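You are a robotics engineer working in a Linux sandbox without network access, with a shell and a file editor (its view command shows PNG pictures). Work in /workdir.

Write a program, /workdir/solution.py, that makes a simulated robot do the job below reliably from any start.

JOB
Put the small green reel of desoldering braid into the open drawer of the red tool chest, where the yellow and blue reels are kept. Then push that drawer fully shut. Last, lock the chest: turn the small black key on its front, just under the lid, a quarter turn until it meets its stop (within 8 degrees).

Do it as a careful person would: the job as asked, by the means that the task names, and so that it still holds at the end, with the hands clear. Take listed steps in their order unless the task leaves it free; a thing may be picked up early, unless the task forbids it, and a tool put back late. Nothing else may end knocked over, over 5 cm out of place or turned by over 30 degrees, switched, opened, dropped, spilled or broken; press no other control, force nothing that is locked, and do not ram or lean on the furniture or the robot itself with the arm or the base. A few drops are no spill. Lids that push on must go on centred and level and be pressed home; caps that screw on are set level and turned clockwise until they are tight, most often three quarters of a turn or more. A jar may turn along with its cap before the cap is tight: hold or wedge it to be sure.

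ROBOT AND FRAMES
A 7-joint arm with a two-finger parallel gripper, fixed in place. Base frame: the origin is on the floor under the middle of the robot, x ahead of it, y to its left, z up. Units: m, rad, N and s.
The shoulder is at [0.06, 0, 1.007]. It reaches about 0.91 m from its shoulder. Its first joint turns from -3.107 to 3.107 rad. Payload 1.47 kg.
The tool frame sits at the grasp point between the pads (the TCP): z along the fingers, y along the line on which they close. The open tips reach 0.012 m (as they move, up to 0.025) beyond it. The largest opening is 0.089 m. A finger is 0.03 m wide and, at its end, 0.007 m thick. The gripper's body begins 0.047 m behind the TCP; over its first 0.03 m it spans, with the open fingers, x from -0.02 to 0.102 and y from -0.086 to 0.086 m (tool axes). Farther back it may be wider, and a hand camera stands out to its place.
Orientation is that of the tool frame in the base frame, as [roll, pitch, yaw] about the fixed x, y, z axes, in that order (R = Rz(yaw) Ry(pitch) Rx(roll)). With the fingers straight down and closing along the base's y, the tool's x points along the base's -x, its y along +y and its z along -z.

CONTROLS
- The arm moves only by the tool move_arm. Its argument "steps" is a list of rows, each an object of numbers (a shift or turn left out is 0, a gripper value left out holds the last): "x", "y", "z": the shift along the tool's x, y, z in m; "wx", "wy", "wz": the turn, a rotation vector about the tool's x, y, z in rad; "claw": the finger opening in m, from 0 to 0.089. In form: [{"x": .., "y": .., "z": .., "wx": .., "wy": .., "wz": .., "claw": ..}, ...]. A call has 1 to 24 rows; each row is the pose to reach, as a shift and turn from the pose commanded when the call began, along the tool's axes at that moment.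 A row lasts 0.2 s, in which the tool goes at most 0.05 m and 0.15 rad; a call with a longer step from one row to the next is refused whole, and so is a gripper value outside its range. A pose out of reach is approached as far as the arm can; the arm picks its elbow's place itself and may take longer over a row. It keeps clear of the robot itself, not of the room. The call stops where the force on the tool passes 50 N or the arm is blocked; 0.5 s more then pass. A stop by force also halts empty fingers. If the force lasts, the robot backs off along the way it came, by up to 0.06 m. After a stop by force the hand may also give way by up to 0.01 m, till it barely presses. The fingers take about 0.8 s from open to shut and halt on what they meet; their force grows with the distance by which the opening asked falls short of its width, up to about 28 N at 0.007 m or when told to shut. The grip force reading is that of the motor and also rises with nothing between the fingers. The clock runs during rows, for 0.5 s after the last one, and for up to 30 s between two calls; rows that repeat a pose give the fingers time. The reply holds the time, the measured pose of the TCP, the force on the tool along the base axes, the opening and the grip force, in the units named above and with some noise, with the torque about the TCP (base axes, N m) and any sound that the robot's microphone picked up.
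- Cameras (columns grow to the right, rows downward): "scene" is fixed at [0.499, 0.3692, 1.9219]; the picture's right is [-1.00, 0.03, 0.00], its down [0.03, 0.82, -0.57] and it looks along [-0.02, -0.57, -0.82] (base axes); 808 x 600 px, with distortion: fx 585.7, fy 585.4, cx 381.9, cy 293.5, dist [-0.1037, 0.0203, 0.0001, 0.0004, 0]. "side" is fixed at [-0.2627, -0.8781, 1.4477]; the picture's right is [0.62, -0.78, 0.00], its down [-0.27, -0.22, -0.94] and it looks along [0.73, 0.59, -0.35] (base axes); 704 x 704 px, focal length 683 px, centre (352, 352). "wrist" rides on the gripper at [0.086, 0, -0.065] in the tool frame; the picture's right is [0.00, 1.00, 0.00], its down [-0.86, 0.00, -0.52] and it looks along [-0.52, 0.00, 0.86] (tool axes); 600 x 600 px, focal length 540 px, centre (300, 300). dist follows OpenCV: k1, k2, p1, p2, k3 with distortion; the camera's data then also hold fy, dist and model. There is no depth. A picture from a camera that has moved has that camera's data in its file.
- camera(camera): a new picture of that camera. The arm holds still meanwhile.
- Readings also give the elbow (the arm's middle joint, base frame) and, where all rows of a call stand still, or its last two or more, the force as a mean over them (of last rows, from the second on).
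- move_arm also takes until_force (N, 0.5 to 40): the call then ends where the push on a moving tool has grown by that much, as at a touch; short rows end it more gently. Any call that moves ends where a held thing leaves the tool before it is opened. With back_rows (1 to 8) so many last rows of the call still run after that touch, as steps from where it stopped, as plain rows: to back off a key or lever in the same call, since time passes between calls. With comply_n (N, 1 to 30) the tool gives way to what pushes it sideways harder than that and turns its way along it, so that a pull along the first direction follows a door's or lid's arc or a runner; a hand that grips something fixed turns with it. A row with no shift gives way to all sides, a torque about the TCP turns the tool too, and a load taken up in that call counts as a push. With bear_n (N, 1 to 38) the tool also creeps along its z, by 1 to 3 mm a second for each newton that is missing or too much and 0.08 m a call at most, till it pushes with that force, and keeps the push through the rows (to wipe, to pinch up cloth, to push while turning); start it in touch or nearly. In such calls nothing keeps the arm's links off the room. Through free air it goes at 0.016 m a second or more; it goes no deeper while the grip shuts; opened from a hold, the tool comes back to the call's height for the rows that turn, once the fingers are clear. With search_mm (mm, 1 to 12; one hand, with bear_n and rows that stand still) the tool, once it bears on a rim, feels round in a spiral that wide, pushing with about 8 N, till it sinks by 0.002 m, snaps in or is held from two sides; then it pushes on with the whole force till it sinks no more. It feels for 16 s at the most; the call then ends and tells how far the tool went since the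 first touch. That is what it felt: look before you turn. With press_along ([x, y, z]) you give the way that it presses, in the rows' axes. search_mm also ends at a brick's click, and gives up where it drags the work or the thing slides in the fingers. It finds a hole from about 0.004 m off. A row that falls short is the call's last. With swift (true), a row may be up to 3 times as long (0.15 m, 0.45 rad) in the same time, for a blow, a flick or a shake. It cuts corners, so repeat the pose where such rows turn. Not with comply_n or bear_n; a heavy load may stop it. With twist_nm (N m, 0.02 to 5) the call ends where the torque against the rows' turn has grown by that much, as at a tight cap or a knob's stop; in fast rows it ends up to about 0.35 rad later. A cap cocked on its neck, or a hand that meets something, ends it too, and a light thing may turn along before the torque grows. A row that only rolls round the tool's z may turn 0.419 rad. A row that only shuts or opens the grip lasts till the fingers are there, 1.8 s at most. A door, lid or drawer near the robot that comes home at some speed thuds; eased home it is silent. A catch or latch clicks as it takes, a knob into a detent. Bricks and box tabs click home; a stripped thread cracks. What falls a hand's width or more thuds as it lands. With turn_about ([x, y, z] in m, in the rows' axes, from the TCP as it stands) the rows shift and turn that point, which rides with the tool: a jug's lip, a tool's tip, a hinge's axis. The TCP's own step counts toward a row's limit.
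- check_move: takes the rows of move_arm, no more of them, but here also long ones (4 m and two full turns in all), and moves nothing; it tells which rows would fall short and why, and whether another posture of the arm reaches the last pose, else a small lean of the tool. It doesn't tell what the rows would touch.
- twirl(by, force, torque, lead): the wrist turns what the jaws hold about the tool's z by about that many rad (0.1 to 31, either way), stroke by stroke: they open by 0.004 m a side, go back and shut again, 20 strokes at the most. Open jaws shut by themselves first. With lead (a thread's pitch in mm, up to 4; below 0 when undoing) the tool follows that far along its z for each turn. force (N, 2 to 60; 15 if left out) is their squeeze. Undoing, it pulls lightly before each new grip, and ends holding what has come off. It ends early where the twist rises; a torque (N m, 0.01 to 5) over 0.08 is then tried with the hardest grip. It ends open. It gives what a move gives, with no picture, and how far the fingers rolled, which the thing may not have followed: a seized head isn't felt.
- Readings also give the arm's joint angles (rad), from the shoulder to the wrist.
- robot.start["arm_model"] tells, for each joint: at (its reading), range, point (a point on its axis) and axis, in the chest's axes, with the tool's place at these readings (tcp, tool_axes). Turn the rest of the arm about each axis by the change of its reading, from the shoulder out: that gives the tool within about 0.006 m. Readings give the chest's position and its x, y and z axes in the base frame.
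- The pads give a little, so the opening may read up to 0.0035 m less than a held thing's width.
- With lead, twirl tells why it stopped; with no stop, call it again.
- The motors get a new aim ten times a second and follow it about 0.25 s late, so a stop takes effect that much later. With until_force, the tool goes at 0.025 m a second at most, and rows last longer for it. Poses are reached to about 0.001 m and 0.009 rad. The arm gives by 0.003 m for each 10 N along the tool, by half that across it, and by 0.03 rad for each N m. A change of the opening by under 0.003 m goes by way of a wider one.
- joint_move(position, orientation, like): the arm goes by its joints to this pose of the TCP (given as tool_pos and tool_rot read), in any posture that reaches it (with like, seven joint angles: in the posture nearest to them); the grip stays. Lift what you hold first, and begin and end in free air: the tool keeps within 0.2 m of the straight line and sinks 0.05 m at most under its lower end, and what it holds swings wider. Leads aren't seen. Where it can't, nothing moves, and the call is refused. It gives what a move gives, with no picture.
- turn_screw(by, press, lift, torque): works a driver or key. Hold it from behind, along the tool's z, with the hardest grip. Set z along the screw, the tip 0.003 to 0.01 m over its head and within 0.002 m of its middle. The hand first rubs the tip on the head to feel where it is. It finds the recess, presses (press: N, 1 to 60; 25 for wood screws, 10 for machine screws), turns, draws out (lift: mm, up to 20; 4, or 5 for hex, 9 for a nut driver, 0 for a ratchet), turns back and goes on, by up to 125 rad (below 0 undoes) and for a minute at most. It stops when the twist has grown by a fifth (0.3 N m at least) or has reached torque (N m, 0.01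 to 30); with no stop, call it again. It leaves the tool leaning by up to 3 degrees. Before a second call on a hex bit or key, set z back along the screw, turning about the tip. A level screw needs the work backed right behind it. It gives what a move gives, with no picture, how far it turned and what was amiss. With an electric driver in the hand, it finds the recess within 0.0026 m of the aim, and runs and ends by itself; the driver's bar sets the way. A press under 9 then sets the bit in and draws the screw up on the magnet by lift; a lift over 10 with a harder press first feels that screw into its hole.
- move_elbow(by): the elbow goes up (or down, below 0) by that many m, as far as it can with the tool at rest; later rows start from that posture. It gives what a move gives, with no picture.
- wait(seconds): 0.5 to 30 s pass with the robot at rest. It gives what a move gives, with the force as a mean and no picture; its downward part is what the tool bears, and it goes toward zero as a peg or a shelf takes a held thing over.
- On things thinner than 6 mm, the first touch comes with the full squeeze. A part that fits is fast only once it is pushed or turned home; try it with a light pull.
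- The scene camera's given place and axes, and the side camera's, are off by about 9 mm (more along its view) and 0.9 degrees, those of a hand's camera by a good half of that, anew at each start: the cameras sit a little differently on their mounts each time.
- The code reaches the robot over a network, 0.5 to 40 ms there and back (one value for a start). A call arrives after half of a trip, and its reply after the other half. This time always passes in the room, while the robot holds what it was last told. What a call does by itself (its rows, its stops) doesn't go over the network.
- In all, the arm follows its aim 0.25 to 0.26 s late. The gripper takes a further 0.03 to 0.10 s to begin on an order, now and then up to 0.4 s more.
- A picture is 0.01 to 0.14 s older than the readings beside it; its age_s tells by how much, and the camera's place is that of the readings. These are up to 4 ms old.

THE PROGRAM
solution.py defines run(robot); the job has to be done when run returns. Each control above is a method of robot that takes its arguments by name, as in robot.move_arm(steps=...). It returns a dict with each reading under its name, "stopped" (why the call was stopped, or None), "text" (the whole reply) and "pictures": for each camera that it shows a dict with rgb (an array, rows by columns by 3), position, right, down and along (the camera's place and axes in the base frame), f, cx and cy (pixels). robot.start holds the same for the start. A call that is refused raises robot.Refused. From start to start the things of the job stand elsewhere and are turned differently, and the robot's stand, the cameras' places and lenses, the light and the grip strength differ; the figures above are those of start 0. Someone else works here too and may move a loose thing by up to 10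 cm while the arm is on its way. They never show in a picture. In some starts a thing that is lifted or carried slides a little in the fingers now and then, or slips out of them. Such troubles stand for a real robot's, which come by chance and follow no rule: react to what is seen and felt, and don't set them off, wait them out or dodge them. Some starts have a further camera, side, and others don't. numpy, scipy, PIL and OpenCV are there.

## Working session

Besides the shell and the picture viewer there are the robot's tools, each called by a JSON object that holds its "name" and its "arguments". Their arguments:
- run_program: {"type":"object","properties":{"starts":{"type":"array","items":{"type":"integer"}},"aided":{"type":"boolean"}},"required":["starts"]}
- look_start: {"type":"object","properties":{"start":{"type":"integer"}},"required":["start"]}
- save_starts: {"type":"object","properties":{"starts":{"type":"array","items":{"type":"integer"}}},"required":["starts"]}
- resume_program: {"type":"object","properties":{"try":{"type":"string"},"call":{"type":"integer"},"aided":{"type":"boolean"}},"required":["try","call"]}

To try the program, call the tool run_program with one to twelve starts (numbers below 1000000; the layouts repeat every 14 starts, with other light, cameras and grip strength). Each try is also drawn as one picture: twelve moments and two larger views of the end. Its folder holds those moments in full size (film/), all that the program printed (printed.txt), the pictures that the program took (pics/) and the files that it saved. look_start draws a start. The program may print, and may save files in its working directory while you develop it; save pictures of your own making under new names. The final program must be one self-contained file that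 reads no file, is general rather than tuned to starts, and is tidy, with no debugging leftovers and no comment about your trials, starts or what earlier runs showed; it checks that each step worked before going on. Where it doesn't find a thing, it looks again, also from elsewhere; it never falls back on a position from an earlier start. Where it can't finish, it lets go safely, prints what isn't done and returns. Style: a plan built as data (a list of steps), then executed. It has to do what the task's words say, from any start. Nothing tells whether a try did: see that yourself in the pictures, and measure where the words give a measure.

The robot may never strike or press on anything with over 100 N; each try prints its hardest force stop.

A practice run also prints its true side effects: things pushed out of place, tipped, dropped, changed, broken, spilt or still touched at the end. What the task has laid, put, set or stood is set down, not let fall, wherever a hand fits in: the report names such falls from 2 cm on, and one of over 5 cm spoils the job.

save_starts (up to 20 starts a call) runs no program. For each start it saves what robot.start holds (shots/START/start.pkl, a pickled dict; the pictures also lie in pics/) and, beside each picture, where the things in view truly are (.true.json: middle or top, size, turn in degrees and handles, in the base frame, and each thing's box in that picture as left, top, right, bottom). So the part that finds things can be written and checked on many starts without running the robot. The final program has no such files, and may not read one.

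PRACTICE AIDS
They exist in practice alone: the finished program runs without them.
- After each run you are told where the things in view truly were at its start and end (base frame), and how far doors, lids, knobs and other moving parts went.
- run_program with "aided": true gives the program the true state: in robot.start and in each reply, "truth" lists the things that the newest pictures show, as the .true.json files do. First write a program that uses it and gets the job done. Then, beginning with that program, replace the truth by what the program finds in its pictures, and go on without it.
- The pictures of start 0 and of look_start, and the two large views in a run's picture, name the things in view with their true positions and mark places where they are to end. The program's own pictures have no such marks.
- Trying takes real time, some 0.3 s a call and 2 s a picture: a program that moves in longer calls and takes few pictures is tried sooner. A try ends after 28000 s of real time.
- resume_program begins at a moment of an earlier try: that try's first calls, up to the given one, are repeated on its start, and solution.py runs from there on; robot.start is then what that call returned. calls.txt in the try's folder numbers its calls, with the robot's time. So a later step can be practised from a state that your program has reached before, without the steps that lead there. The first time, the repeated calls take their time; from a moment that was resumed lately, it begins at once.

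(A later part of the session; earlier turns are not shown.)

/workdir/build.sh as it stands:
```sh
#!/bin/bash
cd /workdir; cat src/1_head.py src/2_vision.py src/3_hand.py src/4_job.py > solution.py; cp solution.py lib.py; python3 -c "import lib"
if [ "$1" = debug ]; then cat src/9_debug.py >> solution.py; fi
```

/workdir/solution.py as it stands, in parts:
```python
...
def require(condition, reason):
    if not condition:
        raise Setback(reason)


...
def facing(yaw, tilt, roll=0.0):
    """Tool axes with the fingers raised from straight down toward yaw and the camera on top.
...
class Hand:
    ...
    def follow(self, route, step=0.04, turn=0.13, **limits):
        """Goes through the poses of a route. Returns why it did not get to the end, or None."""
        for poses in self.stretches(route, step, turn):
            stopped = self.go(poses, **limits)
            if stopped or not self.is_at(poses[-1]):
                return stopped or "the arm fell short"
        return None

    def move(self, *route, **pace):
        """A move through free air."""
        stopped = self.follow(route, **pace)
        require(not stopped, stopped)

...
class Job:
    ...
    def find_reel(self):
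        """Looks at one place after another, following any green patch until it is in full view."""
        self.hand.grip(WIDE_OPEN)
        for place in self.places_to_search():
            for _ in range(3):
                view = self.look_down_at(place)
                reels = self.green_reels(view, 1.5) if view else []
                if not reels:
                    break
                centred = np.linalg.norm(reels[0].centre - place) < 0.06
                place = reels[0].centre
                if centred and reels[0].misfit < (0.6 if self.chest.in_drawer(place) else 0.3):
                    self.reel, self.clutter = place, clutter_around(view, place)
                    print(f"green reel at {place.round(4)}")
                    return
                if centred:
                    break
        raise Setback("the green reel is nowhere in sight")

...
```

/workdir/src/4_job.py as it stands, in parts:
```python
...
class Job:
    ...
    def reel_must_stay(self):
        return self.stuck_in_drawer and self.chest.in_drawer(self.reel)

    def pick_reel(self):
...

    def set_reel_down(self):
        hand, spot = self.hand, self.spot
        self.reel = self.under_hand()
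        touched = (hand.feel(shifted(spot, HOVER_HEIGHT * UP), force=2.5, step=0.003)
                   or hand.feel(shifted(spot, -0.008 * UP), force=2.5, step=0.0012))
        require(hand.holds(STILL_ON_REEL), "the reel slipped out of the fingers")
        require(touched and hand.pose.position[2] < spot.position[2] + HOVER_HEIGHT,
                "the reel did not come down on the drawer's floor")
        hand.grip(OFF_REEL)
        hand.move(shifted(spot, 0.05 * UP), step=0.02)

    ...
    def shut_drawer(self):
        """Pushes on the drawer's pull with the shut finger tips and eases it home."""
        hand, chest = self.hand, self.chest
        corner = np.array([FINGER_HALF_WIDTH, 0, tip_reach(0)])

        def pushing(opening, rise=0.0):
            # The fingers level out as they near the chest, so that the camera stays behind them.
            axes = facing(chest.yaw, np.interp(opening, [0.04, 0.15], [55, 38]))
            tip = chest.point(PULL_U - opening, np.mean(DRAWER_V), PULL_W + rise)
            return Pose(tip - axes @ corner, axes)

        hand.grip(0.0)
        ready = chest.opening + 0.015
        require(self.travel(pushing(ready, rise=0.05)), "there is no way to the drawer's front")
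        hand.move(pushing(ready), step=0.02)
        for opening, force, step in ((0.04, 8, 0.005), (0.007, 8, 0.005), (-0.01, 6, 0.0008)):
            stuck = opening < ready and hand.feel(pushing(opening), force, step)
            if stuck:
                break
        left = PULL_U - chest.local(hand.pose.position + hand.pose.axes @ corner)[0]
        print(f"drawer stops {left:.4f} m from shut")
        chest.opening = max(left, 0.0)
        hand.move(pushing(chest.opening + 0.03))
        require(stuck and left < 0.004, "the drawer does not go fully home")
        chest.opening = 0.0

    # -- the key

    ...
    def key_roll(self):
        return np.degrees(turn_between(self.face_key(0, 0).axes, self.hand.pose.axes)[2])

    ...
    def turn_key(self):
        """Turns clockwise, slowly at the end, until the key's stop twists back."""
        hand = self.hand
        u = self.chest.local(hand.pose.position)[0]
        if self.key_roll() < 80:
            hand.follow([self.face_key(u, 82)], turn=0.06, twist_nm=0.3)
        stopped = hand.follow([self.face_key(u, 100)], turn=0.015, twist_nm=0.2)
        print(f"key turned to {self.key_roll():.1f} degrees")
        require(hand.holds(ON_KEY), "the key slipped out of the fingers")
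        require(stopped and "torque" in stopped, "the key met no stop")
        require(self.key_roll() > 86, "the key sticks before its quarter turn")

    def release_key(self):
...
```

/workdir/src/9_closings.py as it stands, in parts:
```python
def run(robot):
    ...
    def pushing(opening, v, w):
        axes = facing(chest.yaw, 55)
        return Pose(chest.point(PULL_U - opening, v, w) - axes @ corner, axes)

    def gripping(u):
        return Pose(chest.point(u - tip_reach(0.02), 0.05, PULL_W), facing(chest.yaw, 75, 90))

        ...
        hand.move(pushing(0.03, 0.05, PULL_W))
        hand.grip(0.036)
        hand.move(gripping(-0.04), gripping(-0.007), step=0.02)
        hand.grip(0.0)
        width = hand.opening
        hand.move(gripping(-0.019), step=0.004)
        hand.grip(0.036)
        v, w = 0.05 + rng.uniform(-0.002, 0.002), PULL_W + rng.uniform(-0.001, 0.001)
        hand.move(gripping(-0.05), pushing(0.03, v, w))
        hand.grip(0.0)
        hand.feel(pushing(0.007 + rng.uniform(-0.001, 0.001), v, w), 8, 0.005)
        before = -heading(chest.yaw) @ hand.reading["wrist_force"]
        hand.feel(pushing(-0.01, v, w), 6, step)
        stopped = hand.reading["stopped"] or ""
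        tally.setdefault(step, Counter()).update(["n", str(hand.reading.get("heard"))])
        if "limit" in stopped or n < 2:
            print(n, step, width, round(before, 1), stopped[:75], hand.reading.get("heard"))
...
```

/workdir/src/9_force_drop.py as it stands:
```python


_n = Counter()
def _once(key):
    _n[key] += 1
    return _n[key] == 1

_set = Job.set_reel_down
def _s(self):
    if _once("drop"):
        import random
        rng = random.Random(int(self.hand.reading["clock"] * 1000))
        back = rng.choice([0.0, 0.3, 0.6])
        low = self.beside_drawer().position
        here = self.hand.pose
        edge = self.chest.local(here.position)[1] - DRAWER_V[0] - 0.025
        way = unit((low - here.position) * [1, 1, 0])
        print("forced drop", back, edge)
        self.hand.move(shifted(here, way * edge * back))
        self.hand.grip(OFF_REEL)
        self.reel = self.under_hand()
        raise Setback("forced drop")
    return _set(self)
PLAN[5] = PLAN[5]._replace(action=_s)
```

{"name": "resume_program", "arguments": {"try": "runs/014_start100", "call": 54}}

```text
start 100: the program crashed; ended at 73 s after 4 calls; force stops 0; side effects: chest drawer3 is still touched; desoldering braid was let fall 4 cm into its place; picture: runs/016_start100/film.png
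truly, at the start (base frame, m): desoldering braid middle [0.677, 0.025, 0.905], turned -27.0 degrees; inside of the tool chest braid drawer top [0.462, 0.458, 1.114], turned -45.0 degrees; tool chest braid drawer middle [0.442, 0.438, 1.122], slid to 0.15 (shut 0.0, open 0.212); tool chest lock key middle [0.492, 0.417, 1.231], turned to 0.0 degrees (shut 0.0, open 90.0); desoldering braid middle [0.429, 0.425, 1.119], turned -35.0 degrees; desoldering braid middle [0.368, 0.481, 1.119], turned -51.0 degrees; desoldering braid middle [0.494, 0.495, 1.119], turned -39.0 degrees; desoldering braid middle [0.434, 0.554, 1.119], turned -46.0 degrees
truly, at the end (base frame, m): desoldering braid middle [0.569, 0.446, 1.119], turned -3.0 degrees; tool chest braid drawer middle [0.548, 0.544, 1.122], slid to -0.0 (shut 0.0, open 0.212); tool chest lock key middle [0.492, 0.417, 1.231], turned to 0.0 degrees (shut 0.0, open 90.0); desoldering braid middle [0.535, 0.531, 1.119], turned -35.0 degrees; tool chest tweezers drawer middle [0.548, 0.544, 1.171], slid to 0.0 (shut 0.0, open 0.212); desoldering braid middle [0.474, 0.587, 1.119], turned -51.0 degrees; tool chest drivers drawer middle [0.645, 0.443, 1.067], slid to 0.0 (shut 0.0, open 0.212); tool chest boards drawer middle [0.645, 0.443, 1.006], slid to 0.0 (shut 0.0, open 0.212); tool chest lid middle [0.67, 0.467, 1.29], turned to -0.0 degrees (shut 0.0, open 95.0); brass standoff middle [0.325, 0.523, 0.913], turned -45.0 degrees; tool chest spools drawer middle [0.645, 0.442, 0.941], slid to 0.0 (shut 0.0, open 0.212); flux pen middle [0.705, 0.3, 1.171], turned -40.0 degrees; flux pen middle [0.251, 0.434, 0.908], turned 35.0 degrees; tool chest flux drawer middle [0.746, 0.345, 1.171], slid to 0.0 (shut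 0.0, open 0.212); tool chest stubs drawer middle [0.746, 0.345, 1.122], slid to 0.0 (shut 0.0, open 0.212)
truly, parts that move: tool chest braid drawer slides from 0 (shut) to 212 (open) mm: 150 at the start, -0 to 150 on the way, -0 at the end; tool chest lock key turns from 0 (shut) to 90 (open) degrees: 0 at the start, 0 to 0 on the way, 0 at the end; tool chest tweezers drawer slides from 0 (shut) to 212 (open) mm: 0 at the start, 0 to 0 on the way, 0 at the end; tool chest drivers drawer slides from 0 (shut) to 212 (open) mm: 0 at the start, 0 to 0 on the way, 0 at the end; tool chest boards drawer slides from 0 (shut) to 212 (open) mm: 0 at the start, 0 to 0 on the way, 0 at the end; tool chest lid turns from 0 (shut) to 95 (open) degrees: -0 at the start, -0 to -0 on the way, -0 at the end; tool chest spools drawer slides from 0 (shut) to 212 (open) mm: 0 at the start, 0 to 0 on the way, 0 at the end; tool chest stubs drawer slides from 0 (shut) to 212 (open) mm: 0 at the start, 0 to 0 on the way, 0 at the end
Traceback (most recent call last):
  File "solution.py", line 1104, in run
    hand.move(gripping(-0.04), gripping(-0.007), step=0.02)
    ~~~~~~~~~^^^^^^^^^^^^^^^^^^^^^^^^^^^^^^^^^^^^^^^^^^^^^^
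  File "solution.py", line 578, in move
    require(not stopped, stopped)
    ~~~~~~~^^^^^^^^^^^^^^^^^^^^^^
  File "solution.py", line 59, in require
    raise Setback(reason)
<run_path>.Setback: the arm fell short
```

```bash
cd /workdir && ./build.sh && python3 - <<'E'
s=open('src/9_closings.py').read()
s=s.replace('facing(chest.yaw, 75, 90)','facing(chest.yaw, 90, 90)')
s=s.replace('''        hand.move(gripping(-0.04), gripping(-0.007), step=0.02)
''','''        for _ in range(3):
            if not hand.follow([gripping(-0.04)], turn=0.1):
                break
            print("short", hand.reading["text"][:400])
        hand.move(gripping(-0.007), step=0.01)
''')
s=s.replace('hand.move(gripping(-0.05), pushing(0.03, v, w))','hand.move(gripping(-0.05), pushing(0.03, v, w), turn=0.1)')
open('src/9_closings.py','w').write(s)
E
cat src/9_closings.py >> solution.py && printf '\nCYCLES, STEPS = 150, (0.0008, 0.0004, 0.002)\n' >> solution.py && python3 -c "import solution"
```

```text
(no output)
```

{"name": "resume_program", "arguments": {"try": "runs/014_start100", "call": 54}}

```text
start 100: the program ran to its end; ended at 3581 s after 1676 calls; force stops 3, the hardest at 50 N; side effects: chest drawer3 is still touched; desoldering braid was let fall 4 cm into its place; picture: runs/017_start100/film.png
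truly, at the start (base frame, m): desoldering braid middle [0.677, 0.025, 0.905], turned -27.0 degrees; inside of the tool chest braid drawer top [0.462, 0.458, 1.114], turned -45.0 degrees; tool chest braid drawer middle [0.442, 0.438, 1.122], slid to 0.15 (shut 0.0, open 0.212); tool chest lock key middle [0.492, 0.417, 1.231], turned to 0.0 degrees (shut 0.0, open 90.0); desoldering braid middle [0.429, 0.425, 1.119], turned -35.0 degrees; desoldering braid middle [0.368, 0.481, 1.119], turned -51.0 degrees; desoldering braid middle [0.494, 0.495, 1.119], turned -39.0 degrees; desoldering braid middle [0.434, 0.554, 1.119], turned -46.0 degrees
truly, at the end (base frame, m): desoldering braid middle [0.567, 0.444, 1.119], turned -3.0 degrees; tool chest braid drawer middle [0.548, 0.544, 1.122], slid to -0.0 (shut 0.0, open 0.212); tool chest lock key middle [0.492, 0.417, 1.231], turned to 0.0 degrees (shut 0.0, open 90.0); desoldering braid middle [0.533, 0.529, 1.119], turned -35.0 degrees; desoldering braid middle [0.472, 0.584, 1.119], turned -51.0 degrees; tool chest tweezers drawer middle [0.548, 0.544, 1.171], slid to 0.0 (shut 0.0, open 0.212); tool chest drivers drawer middle [0.645, 0.443, 1.067], slid to 0.0 (shut 0.0, open 0.212); tool chest boards drawer middle [0.645, 0.443, 1.006], slid to 0.0 (shut 0.0, open 0.212); brass standoff middle [0.325, 0.523, 0.913], turned -45.0 degrees; tool chest lid middle [0.67, 0.467, 1.29], turned to -0.0 degrees (shut 0.0, open 95.0); tool chest spools drawer middle [0.645, 0.442, 0.941], slid to 0.0 (shut 0.0, open 0.212); flux pen middle [0.251, 0.434, 0.908], turned 35.0 degrees; flux pen middle [0.705, 0.3, 1.171], turned -40.0 degrees; tool chest stubs drawer middle [0.746, 0.345, 1.122], slid to 0.0 (shut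 0.0, open 0.212); tool chest flux drawer middle [0.746, 0.345, 1.171], slid to 0.0 (shut 0.0, open 0.212)
truly, parts that move: tool chest braid drawer slides from 0 (shut) to 212 (open) mm: 150 at the start, -0 to 150 on the way, -0 at the end; tool chest lock key turns from 0 (shut) to 90 (open) degrees: 0 at the start, 0 to 0 on the way, 0 at the end; tool chest tweezers drawer slides from 0 (shut) to 212 (open) mm: 0 at the start, 0 to 0 on the way, 0 at the end; tool chest drivers drawer slides from 0 (shut) to 212 (open) mm: 0 at the start, 0 to 0 on the way, 0 at the end; tool chest boards drawer slides from 0 (shut) to 212 (open) mm: 0 at the start, 0 to 0 on the way, 0 at the end; tool chest lid turns from 0 (shut) to 95 (open) degrees: -0 at the start, -0 to -0 on the way, -0 at the end; tool chest spools drawer slides from 0 (shut) to 212 (open) mm: 0 at the start, 0 to 0 on the way, 0 at the end; tool chest stubs drawer slides from 0 (shut) to 212 (open) mm: 0 at the start, 0 to 0 on the way, 0 at the end
0 0.0008 0.0197 0.6 stopped in row 12: the force on the tool changed by as much as was asked; t thud
1 0.0004 0.0201 0.8 stopped in row 23: the force on the tool changed by as much as was asked; t thud
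59 0.002 0.0197 0.5 stopped in row 6: the force on the tool passed its limit at 50 N (the readi thud
89 0.002 0.0195 1.8 stopped in row 6: the force on the tool passed its limit at 50 N (the readi None
146 0.002 0.02 1.0 stopped in row 6: the force on the tool passed its limit at 50 N (the readi thud
{0.0008: Counter({'n': 50, 'None': 28, 'thud': 22}), 0.0004: Counter({'n': 50, 'None': 48, 'thud': 2}), 0.002: Counter({'n': 50, 'thud': 36, 'None': 14})}
```

```bash
cd /workdir && python3 - <<'E'
def sub(path, old, new, n=1):
    s=open(path).read(); assert s.count(old)==n,(path,old,s.count(old)); open(path,'w').write(s.replace(old,new))
sub('src/4_job.py','((0.04, 8, 0.005), (0.007, 8, 0.005), (-0.01, 6, 0.0008))','((0.04, 8, 0.005), (0.006, 8, 0.005), (-0.01, 6, 0.0003))')
sub('src/9_force_drop.py','rng.choice([0.0, 0.3, 0.6])','0.0')
E
./build.sh debug && cat src/9_force_drop.py >> solution.py && python3 -c "import solution"
```

```text
(no output)
```

{"name": "run_program", "arguments": {"starts": [100,104,108]}}

```text
start 100: the program ran to its end; ended at 123 s after 92 calls; force stops 0; side effects: none; picture: runs/018_start100/film.png
truly, at the start (base frame, m): desoldering braid middle [0.677, 0.025, 0.905], turned -27.0 degrees; inside of the tool chest braid drawer top [0.462, 0.458, 1.114], turned -45.0 degrees; tool chest braid drawer middle [0.442, 0.438, 1.122], slid to 0.15 (shut 0.0, open 0.212); tool chest lock key middle [0.492, 0.417, 1.231], turned to 0.0 degrees (shut 0.0, open 90.0); desoldering braid middle [0.429, 0.425, 1.119], turned -35.0 degrees; desoldering braid middle [0.368, 0.481, 1.119], turned -51.0 degrees; desoldering braid middle [0.494, 0.495, 1.119], turned -39.0 degrees; desoldering braid middle [0.434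, 0.554, 1.119], turned -46.0 degrees
truly, at the end (base frame, m): desoldering braid middle [0.567, 0.458, 1.119], turned 4.0 degrees; tool chest braid drawer middle [0.548, 0.544, 1.122], slid to -0.0 (shut 0.0, open 0.212); tool chest lock key middle [0.492, 0.417, 1.231], turned to 90.0 degrees (shut 0.0, open 90.0); tool chest tweezers drawer middle [0.548, 0.544, 1.171], slid to 0.0 (shut 0.0, open 0.212); desoldering braid middle [0.535, 0.531, 1.119], turned -35.0 degrees; tool chest lid middle [0.67, 0.467, 1.29], turned to -0.0 degrees (shut 0.0, open 95.0); precision screwdriver middle [0.617, 0.416, 1.065], turned -44.0 degrees; desoldering braid middle [0.474, 0.587, 1.119], turned -51.0 degrees; flux pen middle [0.705, 0.3, 1.171], turned -40.0 degrees; tool chest drivers drawer middle [0.645, 0.443, 1.067], slid to 0.0 (shut 0.0, open 0.212); tool chest flux drawer middle [0.746, 0.345, 1.171], slid to 0.0 (shut 0.0, open 0.212); desoldering braid middle [0.6, 0.601, 1.119], turned -39.0 degrees; tool chest stubs drawer middle [0.746, 0.345, 1.122], slid to 0.0 (shut 0.0, open 0.212); tool chest boards drawer middle [0.645, 0.443, 1.006], slid to 0.0 (shut 0.0, open 0.212); desoldering braid middle [0.54, 0.66, 1.119], turned -46.0 degrees; flux pen middle [0.251, 0.434, 0.908], turned 35.0 degrees
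truly, parts that move: tool chest braid drawer slides from 0 (shut) to 212 (open) mm: 150 at the start, -0 to 150 on the way, -0 at the end; tool chest lock key turns from 0 (shut) to 90 (open) degrees: 0 at the start, 0 to 90 on the way, 90 at the end; tool chest tweezers drawer slides from 0 (shut) to 212 (open) mm: 0 at the start, 0 to 0 on the way, 0 at the end; tool chest lid turns from 0 (shut) to 95 (open) degrees: -0 at the start, -0 to -0 on the way, -0 at the end; tool chest drivers drawer slides from 0 (shut) to 212 (open) mm: 0 at the start, 0 to 0 on the way, 0 at the end; tool chest flux drawer slides from 0 (shut) to 212 (open) mm: 0 at the start, 0 to 0 on the way, 0 at the end; tool chest stubs drawer slides from 0 (shut) to 212 (open) mm: 0 at the start, 0 to 0 on the way, 0 at the end; tool chest boards drawer slides from 0 (shut) to 212 (open) mm: 0 at the start, 0 to 0 on the way, 0 at the end
lock at [0.5043 0.4294 1.2309], chest turned 45.0 degrees, drawer open 0.1501 m
green reel at [0.6775 0.0252 0.9054]
forced drop 0.0 0.028795642200006404
set the reel down there: forced drop
green reel at [0.4647 0.3508 1.1194]
reel lies at [0.4605 0.3516 1.1194]
drawer stops 0.0002 m from shut
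lock at [0.5047 0.4293 1.2307], key at 0 degrees
key turned to 90.0 degrees
key seen at 90 degrees
Done: the reel is in the drawer, the drawer is shut and the chest is locked.

start 104: the program ran to its end; ended at 110 s after 88 calls; force stops 0; side effects: desoldering braid was let fall 4 cm into its place; picture: runs/018_start104/film.png
truly, at the start (base frame, m): desoldering braid middle [0.034, -0.728, 0.905], turned 125.0 degrees; inside of the tool chest braid drawer top [0.494, -0.497, 1.114], turned -135.0 degrees; tool chest braid drawer middle [0.473, -0.477, 1.122], slid to 0.15 (shut 0.0, open 0.212); tool chest lock key middle [0.453, -0.527, 1.231], turned to 0.0 degrees (shut 0.0, open 90.0)
truly, at the end (base frame, m): desoldering braid middle [0.491, -0.607, 1.119], turned 153.0 degrees; tool chest braid drawer middle [0.58, -0.583, 1.122], slid to -0.0 (shut 0.0, open 0.212); tool chest lock key middle [0.453, -0.527, 1.231], turned to 90.0 degrees (shut 0.0, open 90.0); tool chest tweezers drawer middle [0.58, -0.583, 1.171], slid to 0.0 (shut 0.0, open 0.212); desoldering braid middle [0.567, -0.57, 1.119], turned -125.0 degrees; tool chest lid middle [0.503, -0.705, 1.29], turned to -0.0 degrees (shut 0.0, open 95.0); precision screwdriver middle [0.452, -0.653, 1.065], turned -134.0 degrees; tool chest drivers drawer middle [0.478, -0.68, 1.067], slid to 0.0 (shut 0.0, open 0.212); flux pen middle [0.379, -0.78, 1.171], turned -133.0 degrees; tool chest flux drawer middle [0.381, -0.782, 1.171], slid to 0.0 (shut 0.0, open 0.212); desoldering braid middle [0.636, -0.635, 1.119], turned -129.0 degrees; tool chest stubs drawer middle [0.381, -0.782, 1.122], slid to 0.0 (shut 0.0, open 0.212); tool chest boards drawer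 middle [0.478, -0.68, 1.006], slid to 0.0 (shut 0.0, open 0.212); flux pen middle [0.469, -0.286, 0.908], turned -55.0 degrees; brass standoff middle [0.559, -0.361, 0.913], turned -135.0 degrees; tool chest spools drawer middle [0.478, -0.68, 0.941], slid to 0.0 (shut 0.0, open 0.212)
truly, parts that move: tool chest braid drawer slides from 0 (shut) to 212 (open) mm: 150 at the start, -0 to 150 on the way, -0 at the end; tool chest lock key turns from 0 (shut) to 90 (open) degrees: 0 at the start, 0 to 90 on the way, 90 at the end; tool chest lid turns from 0 (shut) to 95 (open) degrees: -0 at the start, -0 to -0 on the way, -0 at the end; tool chest tweezers drawer slides from 0 (shut) to 212 (open) mm: 0 at the start, 0 to 0 on the way, 0 at the end; tool chest flux drawer slides from 0 (shut) to 212 (open) mm: 0 at the start, 0 to 0 on the way, 0 at the end; tool chest drivers drawer slides from 0 (shut) to 212 (open) mm: 0 at the start, 0 to 0 on the way, 0 at the end; tool chest boards drawer slides from 0 (shut) to 212 (open) mm: 0 at the start, 0 to 0 on the way, 0 at the end; tool chest stubs drawer slides from 0 (shut) to 212 (open) mm: 0 at the start, 0 to 0 on the way, 0 at the end
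lock at [ 0.4634 -0.5385  1.2314], chest turned -44.8 degrees, drawer open 0.1488 m
green reel at [ 0.0327 -0.7299  0.9059]
pick up the reel: the reel has moved
green reel at [ 0.0551 -0.6603  0.9059]
forced drop 0.0 0.029831091239339545
set the reel down there: forced drop
green reel at [ 0.3846 -0.5005  1.1199]
pick up the reel: the reel lies where the hand cannot grasp it
green reel at [ 0.3844 -0.5006  1.1199]
reel lies at [ 0.3843 -0.5006  1.1199]
drawer stops -0.0018 m from shut
lock at [ 0.4636 -0.5393  1.2309], key at 0 degrees
key turned to 90.0 degrees
key seen at 90 degrees
Done: the reel is in the drawer, the drawer is shut and the chest is locked.

start 108: the program ran to its end; ended at 145 s after 108 calls; force stops 0; side effects: none; picture: runs/018_start108/film.png
truly, at the start (base frame, m): desoldering braid middle [0.436, -0.619, 0.905], turned -95.0 degrees; inside of the tool chest braid drawer top [0.65, -0.003, 1.114], turned -90.0 degrees; tool chest braid drawer middle [0.622, -0.003, 1.122], slid to 0.15 (shut 0.0, open 0.212); tool chest lock key middle [0.643, -0.053, 1.231], turned to 0.0 degrees (shut 0.0, open 90.0)
truly, at the end (base frame, m): desoldering braid middle [0.724, -0.079, 1.119], turned -56.0 degrees; tool chest braid drawer middle [0.772, -0.003, 1.122], slid to -0.0 (shut 0.0, open 0.212); tool chest lock key middle [0.643, -0.053, 1.231], turned to 90.0 degrees (shut 0.0, open 90.0); tool chest tweezers drawer middle [0.772, -0.003, 1.171], slid to 0.0 (shut 0.0, open 0.212); desoldering braid middle [0.754, -0.003, 1.119], turned -80.0 degrees; tool chest lid middle [0.804, -0.143, 1.29], turned to -0.0 degrees (shut 0.0, open 95.0); tweezers middle [0.796, -0.006, 1.168], turned -86.0 degrees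; desoldering braid middle [0.751, 0.079, 1.119], turned -96.0 degrees; tool chest drivers drawer middle [0.769, -0.143, 1.067], slid to 0.0 (shut 0.0, open 0.212); flux pen middle [0.769, -0.284, 1.171], turned -88.0 degrees; tool chest flux drawer middle [0.772, -0.284, 1.171], slid to 0.0 (shut 0.0, open 0.212); desoldering braid middle [0.849, 0.0, 1.119], turned -84.0 degrees; tool chest stubs drawer middle [0.772, -0.284, 1.122], slid to 0.0 (shut 0.0, open 0.212); tool chest boards drawer middle [0.769, -0.143, 1.006], slid to 0.0 (shut 0.0, open 0.212); desoldering braid middle [0.849, 0.084, 1.119], turned -91.0 degrees; flux pen middle [0.833, -0.293, 1.171], turned -94.0 degrees
truly, parts that move: tool chest braid drawer slides from 0 (shut) to 212 (open) mm: 150 at the start, -0 to 150 on the way, -0 at the end; tool chest lock key turns from 0 (shut) to 90 (open) degrees: 0 at the start, 0 to 90 on the way, 90 at the end; tool chest lid turns from 0 (shut) to 95 (open) degrees: -0 at the start, -0 to -0 on the way, -0 at the end; tool chest tweezers drawer slides from 0 (shut) to 212 (open) mm: 0 at the start, 0 to 0 on the way, 0 at the end; tool chest drivers drawer slides from 0 (shut) to 212 (open) mm: 0 at the start, 0 to 0 on the way, 0 at the end; tool chest flux drawer slides from 0 (shut) to 212 (open) mm: 0 at the start, 0 to 0 on the way, 0 at the end; tool chest stubs drawer slides from 0 (shut) to 212 (open) mm: 0 at the start, 0 to 0 on the way, 0 at the end; tool chest boards drawer slides from 0 (shut) to 212 (open) mm: 0 at the start, 0 to 0 on the way, 0 at the end
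lock at [ 0.6591 -0.0538  1.2314], chest turned 0.1 degrees, drawer open 0.1509 m
green reel at [ 0.4349 -0.6195  0.9059]
pick up the reel: the reel slipped out of the fingers
green reel at [ 0.422  -0.6004  0.9059]
forced drop 0.0 0.03137933763115288
set the reel down there: forced drop
green reel at [ 0.5671 -0.0754  1.1199]
reel lies at [ 0.5719 -0.0795  1.1199]
drawer stops -0.0013 m from shut
lock at [ 0.66   -0.0541  1.2305], key at 0 degrees
key turned to 90.0 degrees
key seen at 90 degrees
Done: the reel is in the drawer, the drawer is shut and the chest is locked.
```

```bash
cd /workdir && ./build.sh && awk 'length>100{print FILENAME": "FNR}' solution.py; python3 -m pyflakes solution.py 2>&1 | head; python3 - <<'E'
import ast,re,collections
src=open('solution.py').read(); tree=ast.parse(src)
names=set()
for n in ast.walk(tree):
    if isinstance(n,(ast.FunctionDef,ast.ClassDef)): names.add(n.name)
for n in tree.body:
    if isinstance(n,ast.Assign):
        for t in n.targets:
            for x in ast.walk(t):
                if isinstance(x,ast.Name): names.add(x.id)
    if isinstance(n,(ast.Import,ast.ImportFrom)):
        for a in n.names: names.add(a.asname or a.name)
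print('used once:',[n for n in names if len(re.findall(r'\b'+n+r'\b',src))<2])
E
grep -n "print(" solution.py; grep -n -i "start\b\|trial\|debug\|open(" solution.py | cut -c1-110
echo; for d in runs/0*_start*; do [ -f $d/log.txt ] && grep -E 'carry' $d/log.txt | grep -o "'grasp_force': [0-9.]*" | head -1 | cut -d' ' -f2; done | sort -n | tr '\n' ' '; grep -n "def pick_reel" -B4 -A42 solution.py
```

```text
python3.13: No module named pyflakes
used once: ['run']
743:        print(f"lock at {chest.origin.round(4)}, chest turned {np.degrees(chest.yaw):.1f} degrees, "
791:                    print(f"green reel at {place.round(4)}")
935:        print(f"reel lies at {reels[0].centre.round(4)}")
959:        print(f"drawer stops {left:.4f} m from shut")
985:        print(f"lock at {chest.origin.round(4)}, key at {angle} degrees")
1000:        print(f"key turned to {self.key_roll():.1f} degrees")
1009:        print(f"key seen at {angle} degrees")
1027:                print(f"lay the reel aside: {setback}")
1075:            print(f"{step.name}: {setback}")
1079:                print("Not done:", "; ".join(left.name for left in PLAN[index:]))
1082:    print("Done: the reel is in the drawer, the drawer is shut and the chest is locked.")
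105:def between(start, end, step, turn):
106:    """Poses on the straight way from start (left out) to end, at most step and turn apart."""
107:    shift, rotvec = end.position - start.position, turn_between(start.axes, end.axes)
109:    return [Pose(start.position + part * shift, start.axes @ turned(part * rotvec))
526:        self.robot, self.reading = robot, robot.start
556:        poses = [pose for start, end in zip([self.pose, *route], route)
557:                 for pose in between(start, end, step, turn)]
615:        self.fixed_views = {name: View(picture) for name, picture in robot.start["pictures"].items()
636:        chest, start = self.chest, self.hand.pose
637:        now, then = chest.clearance([start, goal], self.hand.opening)
649:            positions = [pose.position for pose in [start] + route]
653:            poses = [pose for a, b in zip([start] + route, route)
657:        routes = sorted((leave + arrive + [goal] for leave in detours(start)

19.4 22.0 22.1 22.6 22.8 23.0 23.5 23.6 24.1 24.1 24.3 24.7 24.9 25.3 26.5 27.1 27.1 27.2 27.2 27.4 27.4 27.4 27.5 27.6 27.6 27.6 27.8 27.8 27.8 27.8 27.9 28.0 28.0 28.1 28.3 829-
830-    def reel_must_stay(self):
831-        return self.stuck_in_drawer and self.chest.in_drawer(self.reel)
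832-
833:    def pick_reel(self):
834-        hand = self.hand
835-        self.stuck_in_drawer = self.chest.in_drawer(self.reel)
836-        yaw, self.tilt = self.choose_grasp()
837-
838-        def above_reel(height):
839-            return grip_pose(self.reel + (height - REEL_HEIGHT / 2) * UP, yaw, self.tilt)
840-
841-        hand.grip(AROUND_REEL)
842-        require(self.travel(drawn_back(above_reel(HOVER_HEIGHT), HOVER_BACK)),
843-                "there is no way to the reel")
844-        self.sight_reel_again(0.012)
845-        hand.move(above_reel(HOVER_HEIGHT), step=0.015)
846-        self.sight_reel_again(0.003)
847-
848-        # The tips come forward as they shut, so they touch down first and then rise by as much.
849-        closing_drop = (reel_in_grip()[2] - tip_reach(AROUND_REEL)) * np.cos(np.radians(self.tilt))
850-        touched = hand.feel(above_reel(-closing_drop - 0.005), force=2.5, step=0.0012)
851-        height = hand.pose.position[2] + closing_drop - above_reel(0).position[2] if touched else 0
852-        require(height < 0.006, "a finger came down on something")
853-        hand.move(above_reel(height + 0.0006))
854-        hand.grip(0.0)
855-        if not hand.holds(ON_REEL):
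856-            hand.grip(AROUND_REEL)
857-            raise Setback("the fingers missed the reel")
858-        self.stuck_in_drawer = False
859-        lifted = above_reel(HOVER_HEIGHT)
860-        if self.chest.in_drawer(self.reel):
861-            self.carry(lifted)
862-        else:
863-            self.carry(lifted, drawn_back(lifted, HOVER_BACK))
864-
865-    def under_hand(self):
866-        """Where a reel would lie that came straight down from the fingers."""
867-        chest, (position, axes) = self.chest, self.hand.pose
868-        surface = chest.floor if chest.in_drawer(position) else chest.bench
869-        return np.append((position + axes @ reel_in_grip())[:2], surface + REEL_HEIGHT / 2)
870-
871-    def carry(self, *route):
872-        """Moves with the reel in hand. If it slips out, notes where it will have landed."""
873-        stopped = self.hand.follow(route)
874-        if not self.hand.holds(STILL_ON_REEL):
875-            self.reel = self.under_hand()
```

```bash
cd /workdir && python3 - <<'E'
def sub(path, old, new, n=1):
    s=open(path).read(); assert s.count(old)==n,(path,old,s.count(old)); open(path,'w').write(s.replace(old,new))
J='src/4_job.py'
sub(J,'''        print(f"lock at {chest.origin.round(4)}, chest turned {np.degrees(chest.yaw):.1f} degrees, "
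              f"drawer open {chest.opening:.4f} m")
''','''        print(f"The chest's lock is at {chest.origin.round(3)} m; "
              f"its drawer is open by {chest.opening:.3f} m.")
''')
sub(J,'print(f"green reel at {place.round(4)}")','print(f"The green reel lies at {place.round(3)} m.")')
sub(J,'print(f"reel lies at {reels[0].centre.round(4)}")','print("The green reel lies in the drawer.")')
sub(J,'''        print(f"drawer stops {left:.4f} m from shut")
        chest.opening = max(left, 0.0)
        hand.move(pushing(chest.opening + 0.03))
        require(stuck and left < 0.004, "the drawer does not go fully home")
        chest.opening = 0.0
''','''        chest.opening = max(left, 0.0)
        hand.move(pushing(chest.opening + 0.03))
        require(stuck and left < 0.004, f"the drawer is not home ({left:.3f} m to go)")
        chest.opening = 0.0
        print("The drawer is shut.")
''')
sub(J,'''        print(f"lock at {chest.origin.round(4)}, key at {angle} degrees")
''','')
sub(J,'''        print(f"key turned to {self.key_roll():.1f} degrees")
''','')
sub(J,'''        require(self.key_roll() > 86, "the key sticks before its quarter turn")
''','''        require(self.key_roll() > 86, f"the key sticks at {self.key_roll():.0f} degrees")
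''')
sub(J,'''        print(f"key seen at {angle} degrees")
        require(abs(angle - 90) <= 8, "the key did not stay at its stop")
''','''        require(abs(angle - 90) <= 8, f"the key stands at {angle} degrees, not at its stop")
        print(f"The key stands at its stop, turned by {angle} degrees.")
''')
sub(J,'print(f"lay the reel aside: {setback}")','print(f"Could not lower the reel: {setback}.")')
sub(J,'print(f"{step.name}: {setback}")','print(f"Could not {step.name}: {setback}.")')
sub(J,'''    def reel_must_stay(self):
''','''    def reel_must_stay(self):
        """A reel that fell into the drawer is set down anew, unless the hand cannot get at it."""
''')
sub(J,'''    def pick_reel(self):
''','''    def pick_reel(self):
        """Feels for the surface with the open fingers, shuts them on the reel and lifts it."""
''')
sub(J,'''    def set_reel_down(self):
''','''    def set_reel_down(self):
        """Lowers the reel until it touches, and only then opens the fingers."""
''')
E
./build.sh && awk 'length>100{print FILENAME": "FNR}' solution.py; md5sum solution.py; cp solution.py final_candidate_1.py; tail -5 solution.py
```

```text
905ed7a62d76c1468c7c4bb7d8a1bf8b  solution.py
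            if setbacks[step] == step.tries:
                print("Not done:", "; ".join(left.name for left in PLAN[index:]))
                return
            index = [earlier.action for earlier in PLAN].index(step.again_from)
    print("Done: the reel is in the drawer, the drawer is shut and the chest is locked.")
```

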